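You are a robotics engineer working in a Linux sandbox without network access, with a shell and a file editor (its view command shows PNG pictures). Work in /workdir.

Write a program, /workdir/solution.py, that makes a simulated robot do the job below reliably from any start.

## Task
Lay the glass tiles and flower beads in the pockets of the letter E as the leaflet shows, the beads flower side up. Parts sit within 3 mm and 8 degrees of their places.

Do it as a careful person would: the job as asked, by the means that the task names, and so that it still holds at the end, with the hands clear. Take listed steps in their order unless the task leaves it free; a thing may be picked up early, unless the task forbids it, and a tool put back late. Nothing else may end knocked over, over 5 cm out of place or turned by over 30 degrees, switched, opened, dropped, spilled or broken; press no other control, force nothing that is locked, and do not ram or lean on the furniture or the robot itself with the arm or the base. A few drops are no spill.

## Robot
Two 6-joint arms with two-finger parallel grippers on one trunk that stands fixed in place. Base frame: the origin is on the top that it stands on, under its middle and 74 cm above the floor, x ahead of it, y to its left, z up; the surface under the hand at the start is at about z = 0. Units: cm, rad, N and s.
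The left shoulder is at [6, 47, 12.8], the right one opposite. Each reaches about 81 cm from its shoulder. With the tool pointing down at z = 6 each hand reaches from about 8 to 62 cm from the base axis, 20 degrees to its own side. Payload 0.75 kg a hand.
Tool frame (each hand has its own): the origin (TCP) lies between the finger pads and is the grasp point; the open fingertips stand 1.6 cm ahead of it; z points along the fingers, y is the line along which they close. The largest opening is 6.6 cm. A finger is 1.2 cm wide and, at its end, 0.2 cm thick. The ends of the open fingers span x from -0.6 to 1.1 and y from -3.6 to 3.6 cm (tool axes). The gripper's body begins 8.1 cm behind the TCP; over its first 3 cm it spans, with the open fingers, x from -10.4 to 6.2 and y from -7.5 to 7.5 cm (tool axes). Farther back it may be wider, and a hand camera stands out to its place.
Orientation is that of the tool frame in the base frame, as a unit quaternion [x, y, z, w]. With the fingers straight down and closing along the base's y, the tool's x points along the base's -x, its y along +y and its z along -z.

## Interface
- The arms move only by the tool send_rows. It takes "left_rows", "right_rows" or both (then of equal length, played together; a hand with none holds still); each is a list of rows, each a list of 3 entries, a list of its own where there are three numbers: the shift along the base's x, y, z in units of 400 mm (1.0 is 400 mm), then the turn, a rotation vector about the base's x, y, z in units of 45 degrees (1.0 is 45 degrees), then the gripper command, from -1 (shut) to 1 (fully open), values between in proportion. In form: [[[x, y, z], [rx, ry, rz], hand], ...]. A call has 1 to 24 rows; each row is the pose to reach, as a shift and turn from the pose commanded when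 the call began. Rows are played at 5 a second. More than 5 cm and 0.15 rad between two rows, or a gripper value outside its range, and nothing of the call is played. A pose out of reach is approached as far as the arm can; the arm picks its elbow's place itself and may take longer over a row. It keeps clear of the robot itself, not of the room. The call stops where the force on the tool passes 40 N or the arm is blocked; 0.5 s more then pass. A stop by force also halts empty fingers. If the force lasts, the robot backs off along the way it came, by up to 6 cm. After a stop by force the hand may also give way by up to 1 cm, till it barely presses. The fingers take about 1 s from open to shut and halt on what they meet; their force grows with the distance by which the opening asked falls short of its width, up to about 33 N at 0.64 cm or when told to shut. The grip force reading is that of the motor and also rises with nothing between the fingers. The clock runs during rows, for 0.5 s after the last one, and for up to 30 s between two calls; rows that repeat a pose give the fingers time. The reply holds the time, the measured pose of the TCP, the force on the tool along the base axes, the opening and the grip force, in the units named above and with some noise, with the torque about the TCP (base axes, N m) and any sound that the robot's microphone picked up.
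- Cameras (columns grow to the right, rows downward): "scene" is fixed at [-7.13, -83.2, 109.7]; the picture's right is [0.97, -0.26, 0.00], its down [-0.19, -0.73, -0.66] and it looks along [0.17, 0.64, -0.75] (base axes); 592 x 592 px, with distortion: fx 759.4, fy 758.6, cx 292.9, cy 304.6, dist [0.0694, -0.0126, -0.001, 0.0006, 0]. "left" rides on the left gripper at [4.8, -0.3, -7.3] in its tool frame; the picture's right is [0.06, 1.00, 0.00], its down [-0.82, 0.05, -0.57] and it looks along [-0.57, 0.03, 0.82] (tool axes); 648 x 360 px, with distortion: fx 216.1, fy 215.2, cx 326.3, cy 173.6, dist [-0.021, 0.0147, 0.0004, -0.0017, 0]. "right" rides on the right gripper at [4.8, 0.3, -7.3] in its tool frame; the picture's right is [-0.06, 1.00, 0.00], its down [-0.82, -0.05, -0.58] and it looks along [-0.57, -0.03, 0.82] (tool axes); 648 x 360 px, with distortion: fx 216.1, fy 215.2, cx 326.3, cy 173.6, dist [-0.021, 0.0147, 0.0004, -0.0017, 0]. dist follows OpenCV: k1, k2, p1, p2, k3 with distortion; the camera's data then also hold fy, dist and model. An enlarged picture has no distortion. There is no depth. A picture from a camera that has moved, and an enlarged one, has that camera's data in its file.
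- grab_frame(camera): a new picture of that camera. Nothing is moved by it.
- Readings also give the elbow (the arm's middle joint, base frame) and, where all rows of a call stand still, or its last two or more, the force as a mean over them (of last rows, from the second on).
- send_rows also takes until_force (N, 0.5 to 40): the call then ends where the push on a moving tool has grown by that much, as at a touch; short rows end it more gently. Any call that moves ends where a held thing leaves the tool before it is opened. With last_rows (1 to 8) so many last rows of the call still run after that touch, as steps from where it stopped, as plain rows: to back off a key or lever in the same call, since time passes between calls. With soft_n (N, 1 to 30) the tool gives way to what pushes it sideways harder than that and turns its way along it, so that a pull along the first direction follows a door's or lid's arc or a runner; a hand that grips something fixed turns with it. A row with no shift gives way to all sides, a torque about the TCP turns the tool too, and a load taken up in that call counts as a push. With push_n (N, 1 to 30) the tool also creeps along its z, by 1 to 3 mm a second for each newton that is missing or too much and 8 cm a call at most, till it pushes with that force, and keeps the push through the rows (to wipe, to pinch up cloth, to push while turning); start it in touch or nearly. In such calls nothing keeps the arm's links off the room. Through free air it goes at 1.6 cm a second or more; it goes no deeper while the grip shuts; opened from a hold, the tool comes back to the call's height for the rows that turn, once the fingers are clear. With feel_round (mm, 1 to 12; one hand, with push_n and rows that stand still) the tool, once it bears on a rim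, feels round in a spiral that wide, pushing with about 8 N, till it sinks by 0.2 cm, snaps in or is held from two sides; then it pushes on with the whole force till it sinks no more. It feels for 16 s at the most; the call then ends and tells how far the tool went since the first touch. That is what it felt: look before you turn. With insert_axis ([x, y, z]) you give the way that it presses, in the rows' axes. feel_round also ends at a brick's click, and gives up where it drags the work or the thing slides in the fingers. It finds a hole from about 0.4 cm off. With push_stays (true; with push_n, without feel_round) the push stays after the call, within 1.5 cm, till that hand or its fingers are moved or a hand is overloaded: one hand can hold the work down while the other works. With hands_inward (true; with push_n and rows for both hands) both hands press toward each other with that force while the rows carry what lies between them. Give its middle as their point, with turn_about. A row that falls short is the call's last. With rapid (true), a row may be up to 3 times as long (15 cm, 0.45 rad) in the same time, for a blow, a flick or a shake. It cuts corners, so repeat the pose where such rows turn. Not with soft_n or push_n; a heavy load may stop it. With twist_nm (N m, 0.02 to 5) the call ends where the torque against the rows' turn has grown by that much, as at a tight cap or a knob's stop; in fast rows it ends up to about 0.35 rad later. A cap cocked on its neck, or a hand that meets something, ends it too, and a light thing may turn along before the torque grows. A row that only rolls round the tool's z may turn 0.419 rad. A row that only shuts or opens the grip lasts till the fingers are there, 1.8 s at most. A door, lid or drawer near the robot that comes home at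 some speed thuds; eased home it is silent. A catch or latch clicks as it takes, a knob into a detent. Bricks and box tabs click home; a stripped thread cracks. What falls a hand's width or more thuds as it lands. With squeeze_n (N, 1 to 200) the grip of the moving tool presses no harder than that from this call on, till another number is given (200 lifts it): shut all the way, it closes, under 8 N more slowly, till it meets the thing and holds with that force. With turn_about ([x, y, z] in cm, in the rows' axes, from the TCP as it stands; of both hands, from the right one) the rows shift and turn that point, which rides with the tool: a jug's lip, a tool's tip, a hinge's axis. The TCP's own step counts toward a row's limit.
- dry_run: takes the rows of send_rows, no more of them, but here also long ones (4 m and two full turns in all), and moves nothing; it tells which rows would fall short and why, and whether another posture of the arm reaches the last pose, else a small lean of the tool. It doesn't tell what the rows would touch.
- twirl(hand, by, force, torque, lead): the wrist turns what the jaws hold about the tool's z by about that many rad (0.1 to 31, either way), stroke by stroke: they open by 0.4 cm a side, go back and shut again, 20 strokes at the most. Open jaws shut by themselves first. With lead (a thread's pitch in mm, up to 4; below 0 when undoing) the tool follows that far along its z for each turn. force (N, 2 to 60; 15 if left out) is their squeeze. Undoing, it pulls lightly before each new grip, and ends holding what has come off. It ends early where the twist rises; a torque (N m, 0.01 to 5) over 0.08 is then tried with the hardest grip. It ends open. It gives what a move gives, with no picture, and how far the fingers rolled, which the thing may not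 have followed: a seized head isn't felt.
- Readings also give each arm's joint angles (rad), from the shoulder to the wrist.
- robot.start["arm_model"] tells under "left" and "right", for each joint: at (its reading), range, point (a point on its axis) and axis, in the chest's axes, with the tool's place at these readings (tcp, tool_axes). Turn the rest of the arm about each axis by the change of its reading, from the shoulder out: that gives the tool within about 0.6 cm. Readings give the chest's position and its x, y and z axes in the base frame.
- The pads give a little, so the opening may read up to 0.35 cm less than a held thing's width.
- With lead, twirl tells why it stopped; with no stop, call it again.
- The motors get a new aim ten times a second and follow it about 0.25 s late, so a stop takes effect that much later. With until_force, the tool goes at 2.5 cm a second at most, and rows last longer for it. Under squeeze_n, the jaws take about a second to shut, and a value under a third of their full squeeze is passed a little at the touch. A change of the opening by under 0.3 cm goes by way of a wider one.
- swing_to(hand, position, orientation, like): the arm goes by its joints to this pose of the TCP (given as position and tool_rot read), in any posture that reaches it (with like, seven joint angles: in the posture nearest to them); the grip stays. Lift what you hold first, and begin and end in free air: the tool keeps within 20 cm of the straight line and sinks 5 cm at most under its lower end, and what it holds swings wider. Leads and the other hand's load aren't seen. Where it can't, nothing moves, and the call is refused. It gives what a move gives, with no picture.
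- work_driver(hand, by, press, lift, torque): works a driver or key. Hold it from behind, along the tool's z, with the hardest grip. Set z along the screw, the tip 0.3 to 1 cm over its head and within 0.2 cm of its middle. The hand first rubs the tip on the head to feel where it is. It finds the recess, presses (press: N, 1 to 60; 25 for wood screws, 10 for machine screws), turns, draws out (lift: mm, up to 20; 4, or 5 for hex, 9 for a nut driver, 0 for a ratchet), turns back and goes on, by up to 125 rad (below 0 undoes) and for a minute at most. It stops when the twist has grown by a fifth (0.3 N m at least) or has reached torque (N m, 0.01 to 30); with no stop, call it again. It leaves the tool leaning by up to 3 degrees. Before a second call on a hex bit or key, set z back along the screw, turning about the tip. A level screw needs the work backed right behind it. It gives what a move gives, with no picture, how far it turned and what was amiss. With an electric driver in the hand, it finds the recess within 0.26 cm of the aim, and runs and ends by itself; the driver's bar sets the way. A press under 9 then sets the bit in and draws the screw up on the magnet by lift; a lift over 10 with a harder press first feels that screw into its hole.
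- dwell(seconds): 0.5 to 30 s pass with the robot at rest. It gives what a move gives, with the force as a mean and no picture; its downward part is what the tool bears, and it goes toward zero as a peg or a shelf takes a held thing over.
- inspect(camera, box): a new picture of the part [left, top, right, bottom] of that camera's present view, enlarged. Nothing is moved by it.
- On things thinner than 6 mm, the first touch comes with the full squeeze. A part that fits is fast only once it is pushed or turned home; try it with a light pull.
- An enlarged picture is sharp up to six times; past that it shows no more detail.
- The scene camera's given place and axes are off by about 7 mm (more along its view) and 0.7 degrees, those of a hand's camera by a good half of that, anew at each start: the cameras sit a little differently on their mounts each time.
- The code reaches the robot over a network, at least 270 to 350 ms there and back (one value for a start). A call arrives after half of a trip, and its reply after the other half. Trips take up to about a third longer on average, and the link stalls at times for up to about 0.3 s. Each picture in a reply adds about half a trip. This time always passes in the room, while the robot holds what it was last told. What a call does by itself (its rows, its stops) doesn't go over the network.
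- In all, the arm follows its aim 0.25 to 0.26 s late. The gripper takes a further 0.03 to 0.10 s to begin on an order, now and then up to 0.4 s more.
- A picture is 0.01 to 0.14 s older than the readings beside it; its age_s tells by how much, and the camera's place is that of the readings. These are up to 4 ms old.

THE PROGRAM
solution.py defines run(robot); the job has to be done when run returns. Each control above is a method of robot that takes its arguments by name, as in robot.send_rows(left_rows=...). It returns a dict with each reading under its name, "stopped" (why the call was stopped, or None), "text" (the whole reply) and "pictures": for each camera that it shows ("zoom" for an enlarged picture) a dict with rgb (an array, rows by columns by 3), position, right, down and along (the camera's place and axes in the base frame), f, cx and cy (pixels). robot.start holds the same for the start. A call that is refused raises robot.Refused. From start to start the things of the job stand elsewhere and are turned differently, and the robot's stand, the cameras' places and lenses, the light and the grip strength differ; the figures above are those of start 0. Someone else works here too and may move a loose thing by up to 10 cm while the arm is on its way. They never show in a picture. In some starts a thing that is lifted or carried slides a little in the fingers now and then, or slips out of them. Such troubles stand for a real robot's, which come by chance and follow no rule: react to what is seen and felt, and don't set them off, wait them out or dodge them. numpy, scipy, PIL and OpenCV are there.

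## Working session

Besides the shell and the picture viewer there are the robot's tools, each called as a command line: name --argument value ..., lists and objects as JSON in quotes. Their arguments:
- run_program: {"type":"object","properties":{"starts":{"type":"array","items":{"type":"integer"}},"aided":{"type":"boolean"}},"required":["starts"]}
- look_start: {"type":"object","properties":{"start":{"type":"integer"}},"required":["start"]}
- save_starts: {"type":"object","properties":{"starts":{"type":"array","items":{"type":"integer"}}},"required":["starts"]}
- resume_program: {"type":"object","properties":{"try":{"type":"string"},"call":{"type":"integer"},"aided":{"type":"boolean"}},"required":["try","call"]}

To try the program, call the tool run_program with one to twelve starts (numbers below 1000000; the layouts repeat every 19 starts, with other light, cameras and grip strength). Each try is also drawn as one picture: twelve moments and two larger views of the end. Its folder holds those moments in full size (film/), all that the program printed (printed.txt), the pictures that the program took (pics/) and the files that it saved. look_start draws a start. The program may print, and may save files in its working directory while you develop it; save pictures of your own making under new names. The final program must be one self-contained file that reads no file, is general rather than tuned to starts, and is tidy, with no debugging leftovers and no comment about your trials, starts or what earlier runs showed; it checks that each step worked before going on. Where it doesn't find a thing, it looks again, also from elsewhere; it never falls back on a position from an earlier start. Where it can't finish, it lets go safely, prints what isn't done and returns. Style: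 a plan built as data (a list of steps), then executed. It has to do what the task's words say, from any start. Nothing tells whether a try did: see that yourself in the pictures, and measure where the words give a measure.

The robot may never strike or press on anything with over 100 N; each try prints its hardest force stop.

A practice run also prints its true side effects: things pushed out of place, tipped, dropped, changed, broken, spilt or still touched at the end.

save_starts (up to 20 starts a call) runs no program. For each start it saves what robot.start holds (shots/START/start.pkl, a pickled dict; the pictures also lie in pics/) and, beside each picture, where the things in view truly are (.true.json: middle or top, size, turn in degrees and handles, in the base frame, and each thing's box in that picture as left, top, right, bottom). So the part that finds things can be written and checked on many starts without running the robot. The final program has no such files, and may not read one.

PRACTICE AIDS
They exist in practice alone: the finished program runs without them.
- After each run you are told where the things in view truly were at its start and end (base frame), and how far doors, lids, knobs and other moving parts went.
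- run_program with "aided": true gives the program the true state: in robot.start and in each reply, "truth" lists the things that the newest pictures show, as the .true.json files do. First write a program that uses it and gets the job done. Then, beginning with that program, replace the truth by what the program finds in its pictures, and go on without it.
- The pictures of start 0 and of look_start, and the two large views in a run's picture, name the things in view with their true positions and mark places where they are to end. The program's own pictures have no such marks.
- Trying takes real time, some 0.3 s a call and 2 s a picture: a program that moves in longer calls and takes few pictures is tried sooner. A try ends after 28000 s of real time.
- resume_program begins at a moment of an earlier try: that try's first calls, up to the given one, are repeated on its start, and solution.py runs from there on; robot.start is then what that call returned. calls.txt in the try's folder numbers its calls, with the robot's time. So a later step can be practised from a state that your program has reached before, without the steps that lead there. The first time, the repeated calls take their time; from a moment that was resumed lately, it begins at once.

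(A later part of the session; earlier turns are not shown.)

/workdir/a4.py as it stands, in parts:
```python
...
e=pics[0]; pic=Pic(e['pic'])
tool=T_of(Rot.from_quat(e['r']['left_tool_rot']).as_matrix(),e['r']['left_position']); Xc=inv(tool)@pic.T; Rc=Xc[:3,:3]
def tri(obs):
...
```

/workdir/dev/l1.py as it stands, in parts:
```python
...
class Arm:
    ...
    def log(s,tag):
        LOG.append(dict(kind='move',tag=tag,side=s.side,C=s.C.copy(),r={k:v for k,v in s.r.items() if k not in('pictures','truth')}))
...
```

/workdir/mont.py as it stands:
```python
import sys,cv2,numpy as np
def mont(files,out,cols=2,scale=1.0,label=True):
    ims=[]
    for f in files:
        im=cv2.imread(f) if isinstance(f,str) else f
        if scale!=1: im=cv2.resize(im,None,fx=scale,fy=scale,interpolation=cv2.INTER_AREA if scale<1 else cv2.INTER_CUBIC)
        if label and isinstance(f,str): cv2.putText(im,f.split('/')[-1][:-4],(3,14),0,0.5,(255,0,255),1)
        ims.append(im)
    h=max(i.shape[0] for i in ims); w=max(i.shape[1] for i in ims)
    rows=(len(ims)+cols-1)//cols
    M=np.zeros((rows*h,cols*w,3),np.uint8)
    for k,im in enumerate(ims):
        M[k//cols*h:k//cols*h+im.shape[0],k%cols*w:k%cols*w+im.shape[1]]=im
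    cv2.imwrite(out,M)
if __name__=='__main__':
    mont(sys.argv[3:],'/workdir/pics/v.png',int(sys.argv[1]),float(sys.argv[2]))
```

```bash
cd /workdir; cat > dev/p0_head.py <<'EOF'
"""Lay the tiles and flower beads into the pockets of the letter E.

Lengths are in cm, angles in rad, and poses are 4 x 4 matrices.
"""
from collections import namedtuple

import cv2
import numpy as np
from scipy.optimize import least_squares, linear_sum_assignment
from scipy.spatial.transform import Rotation

EOF
cat > dev/p1_geom.py <<'EOF'

# ------------------------------------------------------------------ geometry

def pose(rot=np.eye(3), at=(0, 0, 0)):
    T = np.eye(4)
    T[:3, :3], T[:3, 3] = rot, at
    return T


def shift(x=0.0, y=0.0, z=0.0):
    return pose(at=(x, y, z))


def inv(T):
    return pose(T[:3, :3].T, -T[:3, :3].T @ T[:3, 3])


def carry(T, points):
    return np.asarray(points, float) @ T[:3, :3].T + T[:3, 3]


def rot_y(a):
    return np.array([[np.cos(a), 0, np.sin(a)], [0, 1, 0], [-np.sin(a), 0, np.cos(a)]])


def rot_z(a):
    return np.array([[np.cos(a), -np.sin(a), 0], [np.sin(a), np.cos(a), 0], [0, 0, 1]])


def rotvec(R):
    return Rotation.from_matrix(R).as_rotvec()


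def twist(v):
    """The pose of a shift v[:3] and a rotation vector v[3:]."""
    return pose(Rotation.from_rotvec(v[3:]).as_matrix(), v[:3])


def untwist(T):
    return np.r_[T[:3, 3], rotvec(T[:3, :3])]


def wrap(a, period=2 * np.pi):
    return (a + period / 2) % period - period / 2


def yaw_of(T):
    return np.arctan2(-T[0, 1], T[1, 1])


def tilt_of(T):
    return np.arccos(np.clip(T[2, 2], -1, 1))


def flat(x, y, z, yaw):
    return pose(rot_z(yaw), (x, y, z))


def pointing(at, yaw, lean=0.0):
    """A hand pointing down; with a lean it points towards its yaw and away from its camera."""
    return pose(rot_z(yaw) @ rot_y(np.pi - lean), at)


def grid(*axes):
    return np.stack(np.meshgrid(*axes, indexing='ij'), -1).reshape(-1, len(axes))

EOF
cat > dev/p2_vision.py <<'EOF'

# ------------------------------------------------------------------ pictures and edge fitting

class Picture:
    """An undistorted picture with the pose of its camera."""

    def __init__(self, data):
        self.rgb = np.ascontiguousarray(data['rgb'])
        self.f, self.centre = data['f'], np.array([data['cx'], data['cy']])
        axes = np.array([data['right'], data['down'], data['along']]).T
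        self.pose = pose(Rotation.from_matrix(axes).as_matrix(), data['position'])
        self.log = cv2.GaussianBlur(np.log(self.rgb.astype(np.float32) + 15), (0, 0), 0.8)

    def pixels(self, points):
        """Pixels of points that are given in the camera's frame."""
        return points[..., :2] / np.maximum(points[..., 2:], 0.5) * self.f + self.centre

    def inside(self, uv, border=3):
        high, wide = self.rgb.shape[:2]
        return ((uv >= border) & (uv < [wide - border, high - border])).all(-1)

    def mask(self, bodies, grow=0):
        """Pixels covered by convex bodies, each given by its corners in the camera's frame."""
        mask = np.zeros(self.rgb.shape[:2], np.uint8)
        for corners in bodies:
            if corners[:, 2].min() > 0.5:
                cv2.fillConvexPoly(mask, cv2.convexHull(np.round(self.pixels(corners)).astype(np.int32)), 1)
        return cv2.dilate(mask, np.ones((2 * grow + 1,) * 2, np.uint8))


def sample(image, uv):
    """Values of an image at an array of pixels."""
    rows = np.asarray(uv, np.float32).reshape(-1, 2)
    padded = np.resize(rows, (len(rows) // 512 + 1, 512, 2))
    values = cv2.remap(image, padded, None, cv2.INTER_LINEAR, borderMode=cv2.BORDER_REPLICATE)
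    return values.reshape(-1, *image.shape[2:])[:len(rows)].reshape(*uv.shape[:-1], *image.shape[2:])


def along(corners, step, margin, closed=True):
    """Points on a polyline as rows of position and direction."""
    corners = np.asarray(corners, float)
    rows = []
    for a, b in zip(corners, np.roll(corners, -1, 0) if closed else corners[1:]):
        length = np.linalg.norm(b - a)
        count = max(int(length / step), 1)
        spots = np.linspace(margin, length - margin, count) if count > 1 else [length / 2]
        rows += [np.r_[a + (b - a) * s / length, (b - a) / length] for s in spots]
    return np.array(rows)


def project_edges(pic, poses, edges):
    """Camera-frame points, pixels and picture normals of edge points, for one pose or many."""
    turn = np.swapaxes(poses[..., :3, :3], -1, -2)
    points = edges[:, :3] @ turn + poses[..., None, :3, 3]
    uv = pic.pixels(points)
    step = pic.pixels(points + 0.01 * edges[:, 3:] @ turn) - uv
    normal = step[..., ::-1] * [-1, 1] / (np.linalg.norm(step, axis=-1, keepdims=True) + 1e-9)
    return points, uv, normal


def contrast(before, after, sided):
    """Strength of an edge. A sided one must be brighter on its left; any other only has to differ."""
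    step = before - after
    return 0.7 * step[..., 2] + 0.3 * step[..., 1] if sided else np.sqrt((step ** 2).mean(-1))


def score_poses(pic, poses, edges, reach, cap, sided=False, hidden=None):
    """Mean edge strength, capped per point, for each of many poses in the camera's frame."""
    image = cv2.GaussianBlur(pic.log, (0, 0), 0.5 * reach)
    scores = []
    for first in range(0, len(poses), 2000):
        _, uv, normal = project_edges(pic, poses[first:first + 2000], edges)
        strength = contrast(sample(image, uv - reach * normal), sample(image, uv + reach * normal), sided)
        seen = pic.inside(uv) if hidden is None else pic.inside(uv) & (sample(hidden, uv) == 0)
        scores.append(np.where(seen, np.tanh(strength / cap), 0.2).mean(1))
    return np.concatenate(scores)


Fit = namedtuple('Fit', 'pose found share spread')


def fit_edges(pic, start, model, sigma, ranges, floor, sided=False, hidden=None, prior=None):
    """Pull a model's pose in the camera's frame onto the picture's edges.

    model(pose) gives the edge points that face the camera. sigma says how far each of the six
    freedoms, in the axes of the prior pose, is expected to stray from that pose.
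    """
    T, prior = start, start if prior is None else prior
    stiffness = np.diag(1 / np.square(sigma))
    for reach in ranges:
        points, uv, normal = project_edges(pic, T, model(T))
        seen = pic.inside(uv) & (points[:, 2] > 1)
        if hidden is not None:
            seen &= sample(hidden, uv) == 0
        if seen.sum() < 8:
            return Fit(T, 0, 0.0, np.full(6, np.inf))
        points, uv, normal = points[seen], uv[seen], normal[seen]
        steps = np.arange(-reach - 1.5, reach + 1.6, 0.5)
        profile = sample(pic.log, uv[:, None] + steps[:, None] * normal[:, None])
        strength, steps = contrast(profile[:, :-4], profile[:, 4:], sided), steps[3:-3]
        low, mid, high = strength[:, :-2], strength[:, 1:-1], strength[:, 2:]
        peaks = np.where((mid >= low) & (mid >= high) & (mid > floor), np.tanh(mid / (4 * floor)) + 0.2 * mid, 0)
        best = np.arange(len(uv)), np.argmax(peaks * np.exp(-(steps / reach) ** 2), 1)
        bend = np.minimum(low[best] + high[best] - 2 * mid[best], -1e-6)
        offset = steps[best[1]] + np.clip(0.25 * (low[best] - high[best]) / bend, -0.25, 0.25)
        found = peaks[best] > 0
        pull = pic.f / points[:, 2:] * np.c_[normal, -(normal * points[:, :2]).sum(1) / points[:, 2]]
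        J = np.c_[pull @ prior[:3, :3], np.cross(points - T[:3, 3], pull) @ prior[:3, :3]]
        away, move = untwist(inv(prior) @ T), np.zeros(6)
        for width in (0.6, 0.4, 0.3, 0.25, 0.25):
            weight = found / (1 + ((offset - J @ move) / (width * reach)) ** 2) ** 2 / (0.4 * reach) ** 2
            information = J.T @ (J * weight[:, None]) + stiffness
            move = np.linalg.solve(information, J.T @ (weight * offset) - stiffness @ away)
        local = inv(prior) @ T
        T = prior @ pose(twist(move)[:3, :3] @ local[:3, :3], local[:3, 3] + move[:3])
    on_edge = found & (np.abs(offset - J @ move) < 1.0)
    return Fit(T, int(on_edge.sum()), on_edge.mean(), np.sqrt(np.diag(np.linalg.inv(information))))

EOF
cat > dev/p3_models.py <<'EOF'

# ------------------------------------------------------------------ the letter

SQUARE = np.array([(-1, -1, 0), (1, -1, 0), (1, 1, 0), (-1, 1, 0)], float)
POCKETS = [(row, col) for row in range(7) for col in range(4) if col == 0 or row % 3 == 0]
LETTER_TOP, POCKET_HALF, POCKET_DEPTH = 2.5, 1.2, 0.4
OUTLINE = np.array([(-6.6, -11.1, 0), (6.6, -11.1, 0), (6.6, -6.9, 0), (-2.4, -6.9, 0), (-2.4, -2.1, 0),
                    (6.6, -2.1, 0), (6.6, 2.1, 0), (-2.4, 2.1, 0), (-2.4, 6.9, 0), (6.6, 6.9, 0),
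                    (6.6, 11.1, 0), (-6.6, 11.1, 0)])


def pocket_at(pocket):
    """The middle of a pocket's rim in the letter's frame, whose origin is the middle of its top."""
    return np.array([-4.5 + 3 * pocket[1], 9.0 - 3 * pocket[0], 0])


LETTER_EDGES = np.vstack([along(OUTLINE, 0.3, 0.2)]
                         + [along(pocket_at(p) + POCKET_HALF * SQUARE[::-1], 0.3, 0.25) for p in POCKETS])


def letter_edges(T):
    """The top face's edges whose wall is turned away from the camera: these are the crisp ones."""
    outward = np.cross(LETTER_EDGES[:, 3:], [0, 0, 1])
    return LETTER_EDGES[((LETTER_EDGES[:, :3] - inv(T)[:3, 3]) * outward).sum(1) > 0]


def fit_letter(pic, guess, doubt, hidden=None):
    """The letter's pose in the camera's frame, looked for within doubt cm of a guess."""
    aim = inv(guess) @ pose(at=(0, -0.2 * guess[2, 3], guess[2, 3]))
    pivot = shift(*np.clip(aim[:2, 3], [-6, -10], [6, 10]))
    per_cm = pic.f / np.linalg.norm((guess @ pivot)[:3, 3])
    step = max(0.2, doubt / 10)
    spots = np.arange(-doubt, doubt + 0.01, step)
    turns = np.radians([0] if doubt < 0.7 else [-6, -3, 0, 3, 6])
    poses = np.array([guess @ pivot @ flat(*g) @ inv(pivot) for g in grid(spots, spots, [0], turns)])
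    scores = score_poses(pic, poses, LETTER_EDGES[::3], max(1.5, 0.8 * step * per_cm), 0.4, True, hidden)
    fits = []
    for _ in range(1 if doubt < 0.7 else 4):
        start = poses[np.argmax(scores)]
        scores[np.linalg.norm(poses[:, :3, 3] - start[:3, 3], axis=1) < 0.6] = -1
        wide = [max(3, r * per_cm) for r in (0.45, 0.3, 0.2)]
        rough = fit_edges(pic, start, lambda T: LETTER_EDGES, [2, 2, 1, .08, .08, .1], wide, 0.1, True, hidden)
        fits.append(fit_edges(pic, rough.pose, letter_edges, [2, 2, 1, .08, .08, .1],
                              (max(3, 0.12 * per_cm), 3, 2, 2), 0.1, True, hidden))
    return max(fits, key=lambda fit: fit.found * fit.share)


# ------------------------------------------------------------------ the fingers
# The tip frame has the tool's axes and lies in the middle between the two fingertips.

TIP = shift(0.45, 0, 1.55)


def finger_outline(width):
    """Both fingertips' outline as the hand's camera sees it, with the background on the left."""
    line = np.array([(0.8, 0.81, -1.5), (0.5, 0.146, 0), (0.5, 0, 0), (-0.5, 0, 0), (-1.05, 0.156, -1.5)])
    line[:, 1] += width / 2
    return np.vstack([along(side, 0.08, 0.06, closed=False) for side in (line, line[::-1] * [1, -1, 1])])


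def finger_bodies(width):
    """Corners of the two fingers."""
    corners = np.array([(0.5, 0, 0), (-0.5, 0, 0), (0.5, 0.15, 0), (-0.5, 0.15, 0),
                        (1.4, 2.2, -4.5), (1.4, 0.47, -4.5), (-2.15, 0.47, -4.5), (-2.15, 2.2, -4.5)])
    corners[:, 1] += width / 2
    return [corners, corners * [1, -1, 1]]


def fit_fingers(pic, guess, width):
    """The tip frame in the camera's frame, from the fingertips' outline."""
    edges = finger_outline(width)
    spots = np.arange(-1.2, 1.21, 0.12)
    poses = np.array([shift(*g) @ guess for g in grid(spots, spots, spots[::2])])
    start = poses[np.argmax(score_poses(pic, poses, edges[::3], 0.012 * pic.f, 0.5, True))]
    return fit_edges(pic, start, lambda T: edges, [1, 1, 1, .004, .004, .006], (12, 8, 5, 3, 2), 0.08, True)

EOF
cat > dev/t1.py <<'EOF'
import pickle,sys,time
for p in ('p0_head','p1_geom','p2_vision','p3_models'): exec(open(f'/workdir/dev/{p}.py').read())
sys.path.insert(0,'/workdir')
from mont import mont
np.set_printoptions(precision=2,suppress=True,linewidth=200)
def draw(pic,T,edges,im=None,col=(255,0,255)):
    im=pic.rgb[...,::-1].copy() if im is None else im
    P=carry(T,edges[:,:3])
    for u in pic.pixels(P[P[:,2]>1]):
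        if abs(u).max()<2000: cv2.circle(im,(int(u[0]*16),int(u[1]*16)),10,col,-1,cv2.LINE_AA,4)
    return im
if __name__=='__main__':
  ims=[]
  for run in ('runs/005_start4','runs/005_start23','runs/004_start4'):
    for e in pickle.load(open(run+'/log.pkl','rb')):
        if e['kind']!='pic' or e['tag'][:4]=='step': continue
        s=e['side']; r=e['r']; w=r[s+'_grip_width']
        if w<1: continue
        pic=Picture(e['pic'])
        tool=pose(Rotation.from_quat(r[s+'_tool_rot']).as_matrix(),r[s+'_position'])
        g=inv(pic.pose)@tool@TIP
        t=time.time(); f=fit_fingers(pic,g,w); t1=time.time()-t
        im=draw(pic,f.pose,finger_outline(w)); msg=''
        if e['tag']=='pose':
            t=time.time()
            fe=fit_letter(pic,inv(pic.pose)@flat(30.7,-1.6,2.5,np.radians(-93)),1.5,pic.mask([carry(f.pose,b) for b in finger_bodies(w)],3))
            draw(pic,fe.pose,letter_edges(fe.pose),im,(0,255,0)); msg=(fe.found,round(fe.share,2),(pic.pose@fe.pose)[:3,3],round(time.time()-t,2))
        print(run[-2:],s,w,f.found,'%.2f'%f.share,f.pose[:3,3],untwist(inv(g)@f.pose)*[1,1,1,57,57,57],'%.2f'%t1,msg)
        ims.append(im)
  mont(ims[1::5],'pics/v.png',2,1)
EOF
python3 dev/t1.py
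```

```text
t4 left 6.59 3 0.04 [ 0.04 -2.68  8.52] [ 1.66 -0.11 -0.29  0.    0.   -0.  ] 0.06 
t4 left 3.3 19 0.18 [ 0.4  -2.9   9.87] [ 1.08  0.3   0.93 -0.02 -0.01  0.06] 0.05 
t4 left 2.1 22 0.21 [ 0.02 -2.42  8.07] [ 1.69 -0.12 -0.82 -0.   -0.02  0.09] 0.05 
t4 right 6.59 4 0.09 [ 1.17 -0.4   9.23] [-0.77  1.2  -1.06 -0.    0.   -0.01] 0.05 
t4 right 3.3 3 0.03 [ 0.08 -2.7   8.57] [ 1.56  0.27 -0.28  0.01  0.   -0.01] 0.05 
t4 right 2.1 5 0.05 [-0.48 -0.26  8.54] [-0.37 -0.41 -1.69  0.01  0.01 -0.02] 0.05 
23 left 6.59 4 0.06 [-0.37 -2.71  8.47] [ 1.66 -0.49 -0.29  0.01 -0.   -0.01] 0.05 
23 left 3.3 18 0.17 [ 0.22 -2.76  9.27] [ 1.26  0.12  0.39  0.01 -0.    0.07] 0.05 
23 left 2.11 13 0.14 [-0.39 -2.53  7.98] [ 1.78 -0.54 -0.83 -0.   -0.01  0.05] 0.04 
23 right 6.59 6 0.09 [ 0.73 -0.65  9.03] [-0.34  0.81 -1.1   0.    0.   -0.01] 0.05 
23 right 3.3 3 0.04 [-0.55 -2.71  8.52] [ 1.71 -0.38 -0.29 -0.    0.    0.  ] 0.05 
23 right 2.11 4 0.04 [ 0.29 -0.33  9.02] [-0.57  0.32 -1.27  0.01  0.01 -0.01] 0.05 
t4 left 3.3 21 0.20 [ 1.01 -0.33  9.69] [-0.9   1.02 -0.65  0.01 -0.   -0.01] 0.05 (168, np.float64(0.83), array([30.72, -1.5 ,  2.75]), 0.13)
t4 left 3.3 21 0.20 [ 1.24 -0.15  9.64] [-1.    1.25 -0.76  0.01 -0.   -0.02] 0.05 (133, np.float64(0.66), array([30.73, -1.46,  2.79]), 0.1)
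t4 left 3.3 22 0.21 [ 1.23 -0.22 10.04] [-1.18  1.26 -0.45  0.01  0.   -0.01] 0.04 (249, np.float64(0.84), array([30.83, -1.29,  2.83]), 0.11)
t4 left 3.3 22 0.21 [ 1.32 -0.92 11.43] [-1.43  1.37  1.12  0.02  0.   -0.02] 0.05 (244, np.float64(0.85), array([30.7 , -1.09,  2.91]), 0.11)
t4 left 3.3 19 0.18 [ 0.68 -0.55  9.21] [-0.49  0.64 -0.91 -0.01 -0.    0.03] 0.05 (152, np.float64(0.89), array([30.75, -1.02,  3.02]), 0.1)
t4 left 3.3 15 0.14 [ 1.12 -2.34  9.97] [ 0.61  1.04  0.77  0.01 -0.   -0.01] 0.04 (146, np.float64(0.88), array([30.54, -1.  ,  2.65]), 0.1)
t4 left 3.3 20 0.19 [ 1.26 -0.36 10.44] [-1.35  1.29  0.01  0.01 -0.   -0.01] 0.05 (235, np.float64(0.83), array([30.65, -1.1 ,  2.97]), 0.1)
t4 left 3.3 11 0.10 [ 0.73 -2.65 10.82] [ 0.34  0.65  1.62  0.   -0.   -0.  ] 0.04 (117, np.float64(0.75), array([30.53, -1.29,  2.81]), 0.09)
t4 left 3.3 23 0.22 [ 1.04 -0.3   9.69] [-0.9   1.05 -0.67  0.03  0.04 -0.02] 0.05 (149, np.float64(0.66), array([30.93, -1.65,  2.75]), 0.1)
t4 left 3.3 17 0.17 [ 0.97 -0.12  9.34] [-0.84  1.   -1.04  0.01 -0.   -0.02] 0.04 (99, np.float64(0.71), array([30.67, -1.56,  2.76]), 0.1)
t4 right 3.3 18 0.17 [-0.01 -2.52  8.4 ] [ 1.52  0.18 -0.54  0.   -0.03  0.03] 0.05 (134, np.float64(0.88), array([30.81, -0.86,  2.18]), 0.1)
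t4 right 3.3 33 0.31 [-0.18 -0.96  8.51] [ 0.2  -0.07 -1.33 -0.01 -0.   -0.02] 0.05 (154, np.float64(0.94), array([30.69, -0.43,  2.28]), 0.1)
t4 right 3.3 15 0.14 [-0.08 -2.47 10.52] [ 0.27 -0.07  1.17  0.01 -0.   -0.04] 0.05 (182, np.float64(0.94), array([30.69, -0.72,  2.22]), 0.1)
t4 right 3.3 18 0.17 [-1.31 -1.59 11.29] [-0.84 -1.36  1.24 -0.01 -0.    0.02] 0.04 (248, np.float64(0.82), array([30.62, -0.69,  2.09]), 0.1)
t4 right 3.3 15 0.14 [ 0.58 -2.55 10.38] [ 0.43  0.67  1.11 -0.01 -0.    0.05] 0.05 (134, np.float64(0.9), array([30.59, -0.73,  2.3 ]), 0.11)
```

View /workdir/pics/v.png

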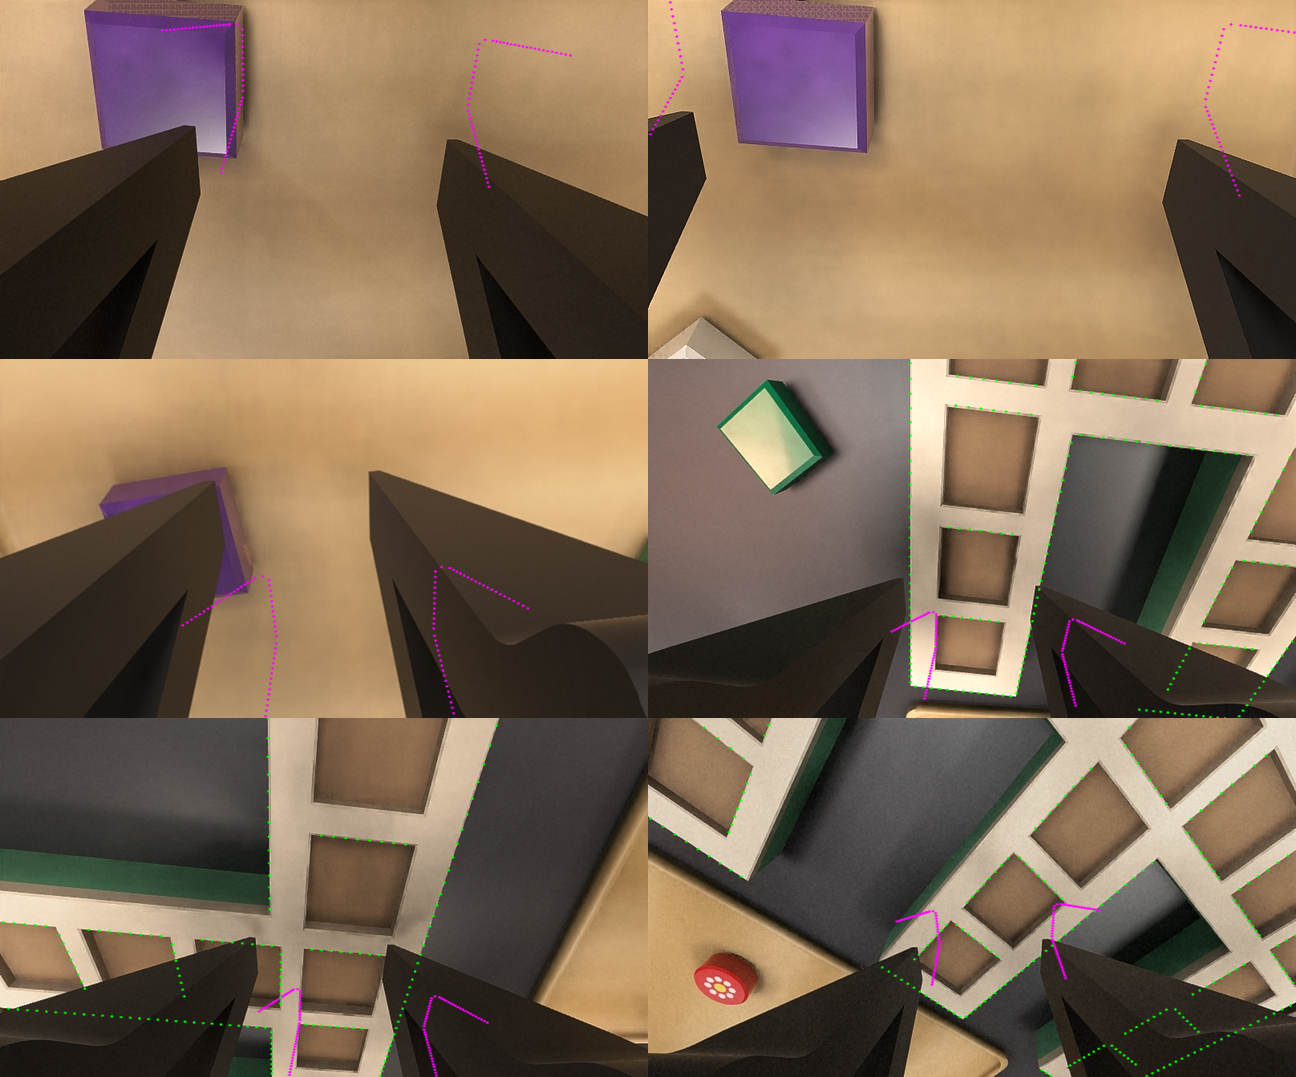

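```bash
cd /workdir; python3 - <<'EOF'
s=open('dev/p3_models.py').read()
s=s.replace("for side in (line, line[::-1] * [1, -1, 1])","for side in (line[::-1], line * [1, -1, 1])")
open('dev/p3_models.py','w').write(s)
EOF
python3 dev/t1.py | cut -c1-150
```

```text
t4 left 6.59 86 0.97 [-0.13 -1.4   9.33] [ 0.14 -0.19 -0.36  0.11 -0.02 -0.36] 0.05 
t4 left 3.3 100 0.94 [-0.13 -1.42  9.4 ] [ 0.11 -0.18 -0.3   0.08 -0.08 -0.09] 0.05 
t4 left 2.1 98 0.92 [-0.13 -1.44  9.46] [ 0.08 -0.19 -0.24  0.06 -0.1   0.04] 0.05 
t4 right 6.59 97 1.00 [ 0.15 -1.45  9.85] [-0.21  0.21  0.05  0.06  0.03 -0.26] 0.05 
t4 right 3.3 103 0.97 [ 0.15 -1.47  9.92] [-0.23  0.24  0.11  0.11  0.05 -0.38] 0.05 
t4 right 2.1 99 0.93 [ 0.15 -1.48  9.98] [-0.23  0.23  0.18  0.15  0.07 -0.45] 0.05 
23 left 6.59 85 0.92 [-0.58 -1.57  9.72] [-0.01 -0.6   0.07  0.07  0.14 -0.13] 0.05 
23 left 3.3 103 0.97 [-0.57 -1.59  9.79] [-0.04 -0.59  0.14  0.09  0.09  0.08] 0.05 
23 left 2.11 98 0.92 [-0.58 -1.62  9.93] [-0.09 -0.61  0.25  0.04  0.07  0.13] 0.05 
23 right 6.59 94 1.00 [-0.51 -1.68  9.64] [ 0.23 -0.4  -0.   -0.08  0.06  0.03] 0.05 
23 right 3.3 102 0.96 [-0.52 -1.69  9.7 ] [ 0.2  -0.44  0.09 -0.03 -0.01 -0.13] 0.05 
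23 right 2.11 99 0.93 [-0.52 -1.72  9.81] [ 0.15 -0.46  0.17  0.03  0.03 -0.36] 0.05 
t4 left 3.3 97 0.92 [-0.14 -1.42  9.35] [ 0.11 -0.19 -0.3   0.04 -0.02 -0.16] 0.05 (183, np.float64(1.0), array([30.72, -1.5 ,  2.75]), 0.11)
t4 left 3.3 82 0.77 [-0.13 -1.43  9.39] [ 0.11 -0.19 -0.23  0.01 -0.06 -0.06] 0.05 (157, np.float64(0.97), array([30.73, -1.46,  2.79]), 0.09)
t4 left 3.3 106 1.00 [-0.14 -1.42  9.36] [ 0.11 -0.19 -0.31  0.06 -0.02 -0.18] 0.04 (287, np.float64(1.0), array([30.83, -1.29,  2.83]), 0.09)
t4 left 3.3 104 0.98 [-0.13 -1.42  9.37] [ 0.08 -0.18 -0.28  0.06 -0.05 -0.07] 0.04 (250, np.float64(0.95), array([30.7 , -1.09,  2.91]), 0.1)
t4 left 3.3 104 0.98 [-0.14 -1.42  9.36] [ 0.08 -0.21 -0.29  0.06 -0.04 -0.15] 0.04 (164, np.float64(0.93), array([30.75, -1.02,  3.02]), 0.09)
t4 left 3.3 93 0.88 [-0.14 -1.42  9.36] [ 0.13 -0.19 -0.26  0.05 -0.05 -0.12] 0.04 (181, np.float64(0.96), array([30.54, -1.  ,  2.65]), 0.09)
t4 left 3.3 106 1.00 [-0.14 -1.42  9.36] [ 0.05 -0.2  -0.26  0.08 -0.04 -0.18] 0.04 (240, np.float64(0.98), array([30.65, -1.1 ,  2.97]), 0.1)
t4 left 3.3 96 0.91 [-0.14 -1.42  9.37] [ 0.11 -0.21 -0.27  0.05 -0.09 -0.17] 0.05 (158, np.float64(0.9), array([30.53, -1.28,  2.81]), 0.1)
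t4 left 3.3 98 0.92 [-0.14 -1.42  9.37] [ 0.14 -0.2  -0.29  0.04 -0.03 -0.2 ] 0.04 (155, np.float64(0.93), array([30.93, -1.65,  2.75]), 0.09)
t4 left 3.3 104 0.98 [-0.14 -1.42  9.36] [ 0.14 -0.17 -0.28  0.08 -0.08 -0.22] 0.04 (106, np.float64(0.98), array([30.67, -1.56,  2.76]), 0.09)
t4 right 3.3 95 0.90 [ 0.15 -1.47  9.88] [-0.2   0.24  0.07  0.09  0.02 -0.29] 0.05 (173, np.float64(0.99), array([30.81, -0.87,  2.18]), 0.09)
t4 right 3.3 47 0.44 [ 0.16 -1.14  9.46] [-0.22  0.24 -0.45  0.04  0.   -0.05] 0.04 (155, np.float64(0.97), array([30.69, -0.43,  2.28]), 0.09)
t4 right 3.3 104 0.98 [ 0.15 -1.46  9.88] [-0.2   0.12  0.06  0.11  0.01 -0.35] 0.04 (226, np.float64(1.0), array([30.69, -0.72,  2.22]), 0.09)
t4 right 3.3 103 0.97 [ 0.15 -1.46  9.89] [-0.22  0.13  0.03  0.11  0.03 -0.42] 0.04 (263, np.float64(0.97), array([30.62, -0.69,  2.09]), 0.1)
t4 right 3.3 89 0.84 [ 0.15 -1.47  9.89] [-0.14  0.21  0.08  0.15 -0.03 -0.45] 0.05 (149, np.float64(0.96), array([30.59, -0.73,  2.3 ]), 0.09)
```

```bash
cd /workdir; python3 - <<'EOF'
s=open('dev/p3_models.py').read()
s=s.replace("    line[:, 1] += width / 2\n","    line[:, 1] += width / 2 - 0.02\n")
open('dev/p3_models.py','w').write(s)
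EOF
cat > dev/p4_arm.py <<'EOF'

# ------------------------------------------------------------------ the arms

UPPER_ARM, FOREARM, HAND, ELBOW_BEND = 30.59, 30.0, 19.97, 0.196
JOINT_LOW = np.array([-2.9, -1.7, ELBOW_BEND + 0.3, -2.9, 0.3, -2.9])
JOINT_HIGH = np.array([2.9, 1.19, 3.05, 2.9, 2.15, 2.9])
WIDEST, SHUT = 6.6, 0.0
WIDE_BOX, CLOSE_BOX = [114, 0, 534, 233], [204, 55, 444, 188]


class Arm:
    """One arm. Poses are those of the tip frame, corrected by the arm's calibration."""

    def __init__(self, robot, side):
        self.robot, self.side, self.sign = robot, side, 1 if side == 'right' else -1
        self.reading = robot.start
        model, chest = robot.start['arm_model'][side], np.array(robot.start['chest position'])
        self.shoulder = chest + model['point'][1]
        tool = pose(Rotation.from_matrix(np.transpose(model['tool_axes'])).as_matrix(), chest + model['tcp'])
        self.tool_in_camera = inv(Picture(robot.start['pictures'][side]).pose) @ tool
        self.tip_in_camera = self.tool_in_camera @ TIP
        self.errors = np.zeros(12)
        self.slack = np.zeros(6)
        self.aimed_axes = tool[:3, :3]
        self.opening = WIDEST

    # kinematics

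    def forward(self, q):
        waist, upper, fore = rot_z(self.sign * q[0]), q[1] + ELBOW_BEND, q[1] + q[2]
        R = waist @ rot_y(fore) @ rot_z(self.sign * q[3]) @ rot_y(q[4]) @ rot_z(self.sign * q[5])
        wrist = UPPER_ARM * rot_y(upper)[:, 2] + FOREARM * rot_y(fore)[:, 2]
        return pose(R, self.shoulder + waist @ wrist + HAND * R[:, 2])

    def joints(self, tool):
        x, y, z = wrist = tool[:3, 3] - HAND * tool[:3, 2] - self.shoulder
        waist = np.arctan2(y, x)
        elbow = np.arccos(np.clip((wrist @ wrist - UPPER_ARM ** 2 - FOREARM ** 2) / (2 * UPPER_ARM * FOREARM), -1, 1))
        upper = np.arctan2(np.hypot(x, y), z) - np.arctan2(FOREARM * np.sin(elbow), UPPER_ARM + FOREARM * np.cos(elbow))
        M = (rot_z(waist) @ rot_y(upper + elbow)).T @ tool[:3, :3]
        return np.array([self.sign * waist, upper - ELBOW_BEND, elbow + ELBOW_BEND, self.sign * np.arctan2(M[1, 2], M[0, 2]),
                         np.arccos(M[2, 2]), self.sign * np.arctan2(M[2, 1], -M[2, 0])])

    def tip_from(self, tool, errors=None):
        """Where the fingertips truly are when the tool is read at this pose."""
        errors = self.errors if errors is None else errors
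        q = self.joints(tool)
        return self.forward(q + errors[:6]) @ inv(self.forward(q)) @ tool @ TIP @ twist(errors[6:])

    def tool_for(self, tip):
        tool = tip @ inv(TIP)
        for _ in range(3):
            tool = tip @ inv(self.tip_from(tool)) @ tool
        return tool

    def reaches(self, tip):
        q = self.joints(tip @ inv(TIP @ twist(self.errors[6:]))) - self.errors[:6]
        return bool(np.all((q > JOINT_LOW) & (q < JOINT_HIGH)))

    # readings

    def tool(self):
        return pose(Rotation.from_quat(self.reading[self.side + '_tool_rot']).as_matrix(),
                    self.reading[self.side + '_position'])

    def tip(self):
        return self.tip_from(self.tool())

    def width(self):
        return self.reading[self.side + '_grip_width']

    def look(self, box):
        """An enlarged picture from the hand's camera, with its calibrated pose."""
        pic = Picture(self.robot.inspect(camera=self.side, box=list(box))['pictures']['zoom'])
        pic.tool = pic.pose @ self.tool_in_camera
        pic.tip = self.tip_from(pic.tool)
        pic.pose = pic.tip @ inv(self.tip_in_camera)
        pic.fingers = [carry(self.tip_in_camera, body) for body in finger_bodies(self.width())]
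        return pic

    # motion

    def dead_band(self, tool):
        """How far each joint trails its aim because of friction."""
        out = np.linalg.norm((tool[:3, 3] - self.shoulder)[:2])
        return np.array([2.0, 0.3 * out, 7.0, 2.5, 3.0, 2.0]) / 1000

    def aim(self):
        return pose(self.aimed_axes, self.forward(self.joints(self.tool()) + self.slack)[:3, 3])

    def rows(self, aims, opening):
        base, grip = self.aim(), 2 * opening / WIDEST - 1
        return [[((T[:3, 3] - base[:3, 3]) / 40).tolist(), (rotvec(T[:3, :3] @ base[:3, :3].T) / (np.pi / 4)).tolist(), grip]
                for T in aims]

    def send(self, aims, **options):
        """Play tool poses, and keep track of where in its dead band each joint stands."""
        before, last, slack = self.joints(self.tool()), self.aim(), self.slack
        first = self.joints(last)
        self.reading = self.robot.send_rows(**{self.side + '_rows': self.rows(aims, self.opening)}, **options)
        band = self.dead_band(self.tool())
        if np.abs(self.joints(aims[-1]) - first).max() < 0.15:
            slack = np.clip(slack + self.joints(aims[-1]) - first - (self.joints(self.tool()) - before), -band, band)
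        else:
            for a, b in zip([last] + aims, aims):
                slack = np.clip(slack + self.joints(b) - self.joints(a), -band, band)
        self.slack, self.aimed_axes = slack, aims[-1][:3, :3]
        if np.linalg.norm(rotvec(self.aimed_axes @ self.tool()[:3, :3].T)) > 0.07:
            self.aimed_axes, self.slack = self.tool()[:3, :3], np.zeros(6)
        return self.reading['stopped']

    def lead(self, start, slack, goal, axes):
        """The aim that brings the fingertips from start to goal in spite of the joints' dead bands."""
        band, q = self.dead_band(goal), self.joints(start) - slack
        offset = self.forward(q + slack)[:3, 3] - start[:3, 3]
        aim, wanted = pose(axes, goal[:3, 3]), (goal @ TIP)[:3, 3]
        for _ in range(40):
            asked = self.joints(aim)
            aim[:3, 3] += 0.8 * (wanted + offset - (self.forward(np.clip(q, asked - band, asked + band)) @ TIP)[:3, 3])
        return aim

    def step(self, tip, turn=True, **options):
        """A short straight move; without turn the hand keeps the axes that it was last told."""
        start, goal = self.aim(), self.tool_for(tip)
        now = self.joints(self.tool())
        axes = goal[:3, :3] @ self.tool()[:3, :3].T @ start[:3, :3] if turn else start[:3, :3]
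        band, aim, wanted = self.dead_band(goal), pose(axes, goal[:3, 3]), (goal @ TIP)[:3, 3]
        bias = now + self.slack - self.joints(start)
        miss = (self.forward(now) @ TIP)[:3, 3] - (self.tool() @ TIP)[:3, 3]
        for _ in range(40):
            asked = self.joints(aim) + bias
            aim[:3, 3] += 0.8 * (wanted + miss - (self.forward(np.clip(now, asked - band, asked + band)) @ TIP)[:3, 3])
        aims = between(start, aim, 2.5)
        return self.send(aims + aims[-1:], **options)

    def follow(self, tips):
        """Move along tip poses that lie no more than a row apart."""
        aims = [self.aim()]
        for tip in tips:
            aims += between(aims[-1], self.tool_for(tip), 4.8)
        aims = aims[1:] + aims[-1:]
        for first in range(0, len(aims), 24):
            stopped = self.send(between(self.aim(), aims[first], 4.9)[:-1][:3] + aims[first:first + 24][:24])
            if stopped:
                return stopped

    def grip(self, opening, **options):
        self.opening = opening
        return self.send([self.aim()] * 2, **options)


def between(a, b, longest):
    """Evenly spaced poses after a, up to b."""
    move, turn = b[:3, 3] - a[:3, 3], rotvec(b[:3, :3] @ a[:3, :3].T)
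    count = int(max(np.linalg.norm(move) / longest, np.linalg.norm(turn) / 0.148)) + 1
    return [pose(Rotation.from_rotvec(turn * s).as_matrix() @ a[:3, :3], a[:3, 3] + move * s)
            for s in np.arange(1, count + 1) / count]

EOF
python3 - <<'EOF'
s=open('/workdir/dev/p4_arm.py').read()
a=s.index("    def lead(self"); b=s.index("    def step(self")
s=s[:a]+s[b:]
a=s.index("    def follow(self"); b=s.index("    def grip(self")
s=s[:a]+'''    def follow(self, tips):
        """Move along a chain of tip poses."""
        aims = [self.tool_for(tip) for tip in tips + tips[-1:]]
        while aims:
            rows = [self.aim()]
            while aims and len(rows) < 21:
                rows += between(rows[-1], aims.pop(0), 4.9)
            stopped = self.send(rows[1:25])
            if stopped:
                return stopped
        return None

'''+s[b:]
open('/workdir/dev/p4_arm.py','w').write(s)
EOF
cat > dev/e4.py <<'EOF'
import pickle
LOG=[]
def polar(arm,T):
    d=T[:3,3]-arm.shoulder; psi=np.arctan2(d[1],d[0]); yaw=yaw_of(T)
    z=rot_z(-yaw)@T[:3,2]
    return np.array([np.hypot(d[0],d[1]),psi,T[2,3],wrap(yaw-psi),np.arctan2(z[0],-z[2])])
def unpolar(arm,v): return pointing([arm.shoulder[0]+v[0]*np.cos(v[1]),arm.shoulder[1]+v[0]*np.sin(v[1]),v[2]],v[1]+v[3],v[4])
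def go(arm,T,h=7):
    a,b=polar(arm,arm.tip()),polar(arm,T); pts=[a]
    if a[2]<h-1: pts.append(a*[1,1,0,1,1]+[0,0,h,0,0])
    if b[2]<h-1: pts.append(b*[1,1,0,1,1]+[0,0,h,0,0])
    pts.append(b); tips=[]
    for u,v in zip(pts,pts[1:]):
        d=v-u; n=int(max(np.linalg.norm([d[0],d[1]*max(u[0],v[0]),d[2]])/4.4,np.hypot(d[1]+d[3],d[4])/0.14))+1
        tips+=[unpolar(arm,u+d*k/n) for k in range(1,n+1)]
    s=arm.follow(tips)
    if s: print('stopped',s)
    return (arm.tip()-T)[:3,3]
def shot(arm,box,tag,**kw):
    pic=arm.look(box)
    LOG.append(dict(tag=tag,side=arm.side,rgb=pic.rgb,f=pic.f,centre=pic.centre,pose=pic.pose,tool=pic.tool,tip=pic.tip,tic=arm.tip_in_camera,width=arm.width(),errors=arm.errors.copy(),**kw))
    return pic
def run(robot):
    np.set_printoptions(precision=2,suppress=True,linewidth=200)
    arms=[Arm(robot,s) for s in ('left','right')]
    th=robot.start['truth']; e=[t for t in th if 'letter' in t['name']][0]
    E=flat(*e['centre'][:2],2.5,np.radians(e['yaw']))
    park=lambda a: go(a,unpolar(a,[25,0,20,0,0]))
    park(arms[1])
    for arm in arms:
        d=E[:2,3]-arm.shoulder[:2]; psi=np.arctan2(d[1],d[0]); rho=min(np.linalg.norm(d),54)
        obs=[];tics=[]
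        for r,z,y in ((rho,11,0),(rho-4,9,-0.8*arm.sign),(rho,7,0.8*arm.sign)):
            print('go',go(arm,unpolar(arm,[r,psi,z,y,0])))
            pic=shot(arm,WIDE_BOX,'cal')
            f=fit_fingers(pic,arm.tool_in_camera@TIP,arm.width())
            if f.share>0.75: tics.append(untwist(inv(arm.tool_in_camera@TIP)@f.pose))
            fe=fit_letter(pic,inv(pic.pose)@E,2.5,pic.mask([carry(f.pose,b) for b in finger_bodies(arm.width())],3))
            print(arm.side,f.share,f.pose[:3,3],fe.found,fe.share,untwist(inv(E)@pic.pose@fe.pose)*[1,1,1,57,57,57])
            if fe.share>0.7: obs.append((pic.tool,fe.pose))
        arm.tip_in_camera=arm.tool_in_camera@TIP@twist(np.median(tics,0))
        sig=np.array([.008,.008,.008,.025,.025,.07,.1,.1,.1,.006,.006,.006])
        def res(x): return np.concatenate([untwist(inv(E)@arm.tip_from(t,x)@inv(arm.tip_in_camera)@e)/[.08,.08,.05,.003,.003,.008] for t,e in obs]+[x/sig])
        o=least_squares(res,np.zeros(12),x_scale=sig); arm.errors=o.x
        print('cal',o.x[:6]*1000,o.x[6:9],o.x[9:]*1000,'res',o.fun[:-12])
        parts=[t for t in th if t['size'][0]<3 and t['centre'][1]*arm.sign<-3 and 20<np.linalg.norm(np.array(t['centre'][:2])-arm.shoulder[:2])<52 and 10<t['centre'][0]<E[0,3]+8 and abs(t['centre'][1]-E[1,3])>11]
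        parts.sort(key=lambda t:'bead' not in t['name'])
        for t in parts[:1]+parts[-2:]:
            c=np.array(t['centre']); d=c[:2]-arm.shoulder[:2]; psi=np.arctan2(d[1],d[0])
            yaw=psi+wrap(np.radians(t['yaw'])-psi,np.pi/2)
            arm.opening=WIDEST
            print('look',go(arm,pointing([*(c[:2]+2*d/np.linalg.norm(d)),9],psi))); shot(arm,WIDE_BOX,'first',truth=t)
            arm.opening=3.8
            print('pre',go(arm,pointing(c+[0,0,2.4],yaw),3)); shot(arm,CLOSE_BOX,'pre',truth=t)
            for h in (1.0,0.1,-0.1,-0.1):
                G=pointing(c+[0,0,h],yaw); arm.step(G,turn=False); print('  step',h,(arm.tip()-G)[:3,3],arm.slack*1000)
            shot(arm,CLOSE_BOX,'down',truth=t)
            arm.grip(SHUT); print('grip',arm.width(),arm.reading[arm.side+'_grasp_force'],(arm.tip()-G)[:3,3])
            arm.step(shift(z=4)@G,turn=False); shot(arm,CLOSE_BOX,'held',truth=t); print('held',arm.width())
            if arm.width()>1.5:
                k=min(POCKETS,key=lambda p:abs(np.linalg.norm(carry(E,pocket_at(p))[:2]-arm.shoulder[:2])-50)+5*(p[0]==0)+5*(p[0]==6))
                P=carry(E,pocket_at(k)); y=psi+wrap(yaw_of(E)-psi,np.pi/2)
                print('over',go(arm,pointing(P+[0,0,2.0],y))); shot(arm,WIDE_BOX,'over',truth=t)
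                for h in (1.1,0.8,0.8,0.8):
                    H=pointing(P+[0,0,h],y); arm.step(H,turn=False); print('  step',h,(arm.tip()-H)[:3,3],arm.slack*1000)
                shot(arm,CLOSE_BOX,'low',truth=t)
                go(arm,shift(z=1.7)@G); arm.step(shift(z=0.3)@G,turn=False); arm.step(G,turn=False)
            arm.grip(3.8); arm.step(shift(z=4)@G,turn=False)
        park(arm)
    pickle.dump(LOG,open('log.pkl','wb'))
    robot.inspect(camera='scene',box=[0,0,592,592])
EOF
cat dev/p0_head.py dev/p1_geom.py dev/p2_vision.py dev/p3_models.py dev/p4_arm.py dev/e4.py > solution.py; python3 -c "
import solution,pickle,numpy as np
class R: start=pickle.load(open('shots/4/start.pkl','rb'))
a=solution.Arm(R,'left'); print(a.tool_in_camera,a.tip(),a.aim()-a.tool(),solution.polar(a,a.tip()))
T=solution.pointing([30,0,5],-1,.2); print(solution.polar(a,T), solution.unpolar(a,solution.polar(a,T))-T)
"
```

```text
[[ 5.96182709e-02  9.98221018e-01 -6.79197679e-04  2.29822817e-02]
 [-8.17260275e-01  4.84197661e-02 -5.74230937e-01 -2.11954405e-01]
 [-5.73176504e-01  3.47897369e-02  8.18693086e-01  8.62785878e+00]
 [ 0.00000000e+00  0.00000000e+00  0.00000000e+00  1.00000000e+00]] [[-9.99932004e-01  6.04964307e-03 -9.96941180e-03  3.28745780e+01]
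 [ 5.94964897e-03  9.99932004e-01  1.00294083e-02  1.13382229e+01]
 [ 1.00294083e-02  9.96941180e-03 -9.99900006e-01  2.00146682e+01]
 [ 0.00000000e+00  0.00000000e+00  0.00000000e+00  1.00000000e+00]] [[ 1.12751385e-05  1.45164857e-03 -1.43282859e-04 -7.10542736e-15]
 [ 1.44962576e-03 -1.02651145e-05  5.85456480e-05 -1.77635684e-15]
 [ 1.58167652e-04  4.29158187e-05  2.02780764e-06  7.10542736e-15]
 [ 0.00000000e+00  0.00000000e+00  0.00000000e+00  0.00000000e+00]] [ 4.46542863e+01 -9.24997650e-01  2.00146682e+01  9.18947670e-01
 -1.00305733e-02]
[52.77309921 -1.09867434  5.          0.09867434  0.2       ] [[ 0.00000000e+00  0.00000000e+00  0.00000000e+00 -3.55271368e-15]
 [ 0.00000000e+00  0.00000000e+00  0.00000000e+00 -7.10542736e-15]
 [ 0.00000000e+00  0.00000000e+00  0.00000000e+00  0.00000000e+00]
 [ 0.00000000e+00  0.00000000e+00  0.00000000e+00  0.00000000e+00]]
```

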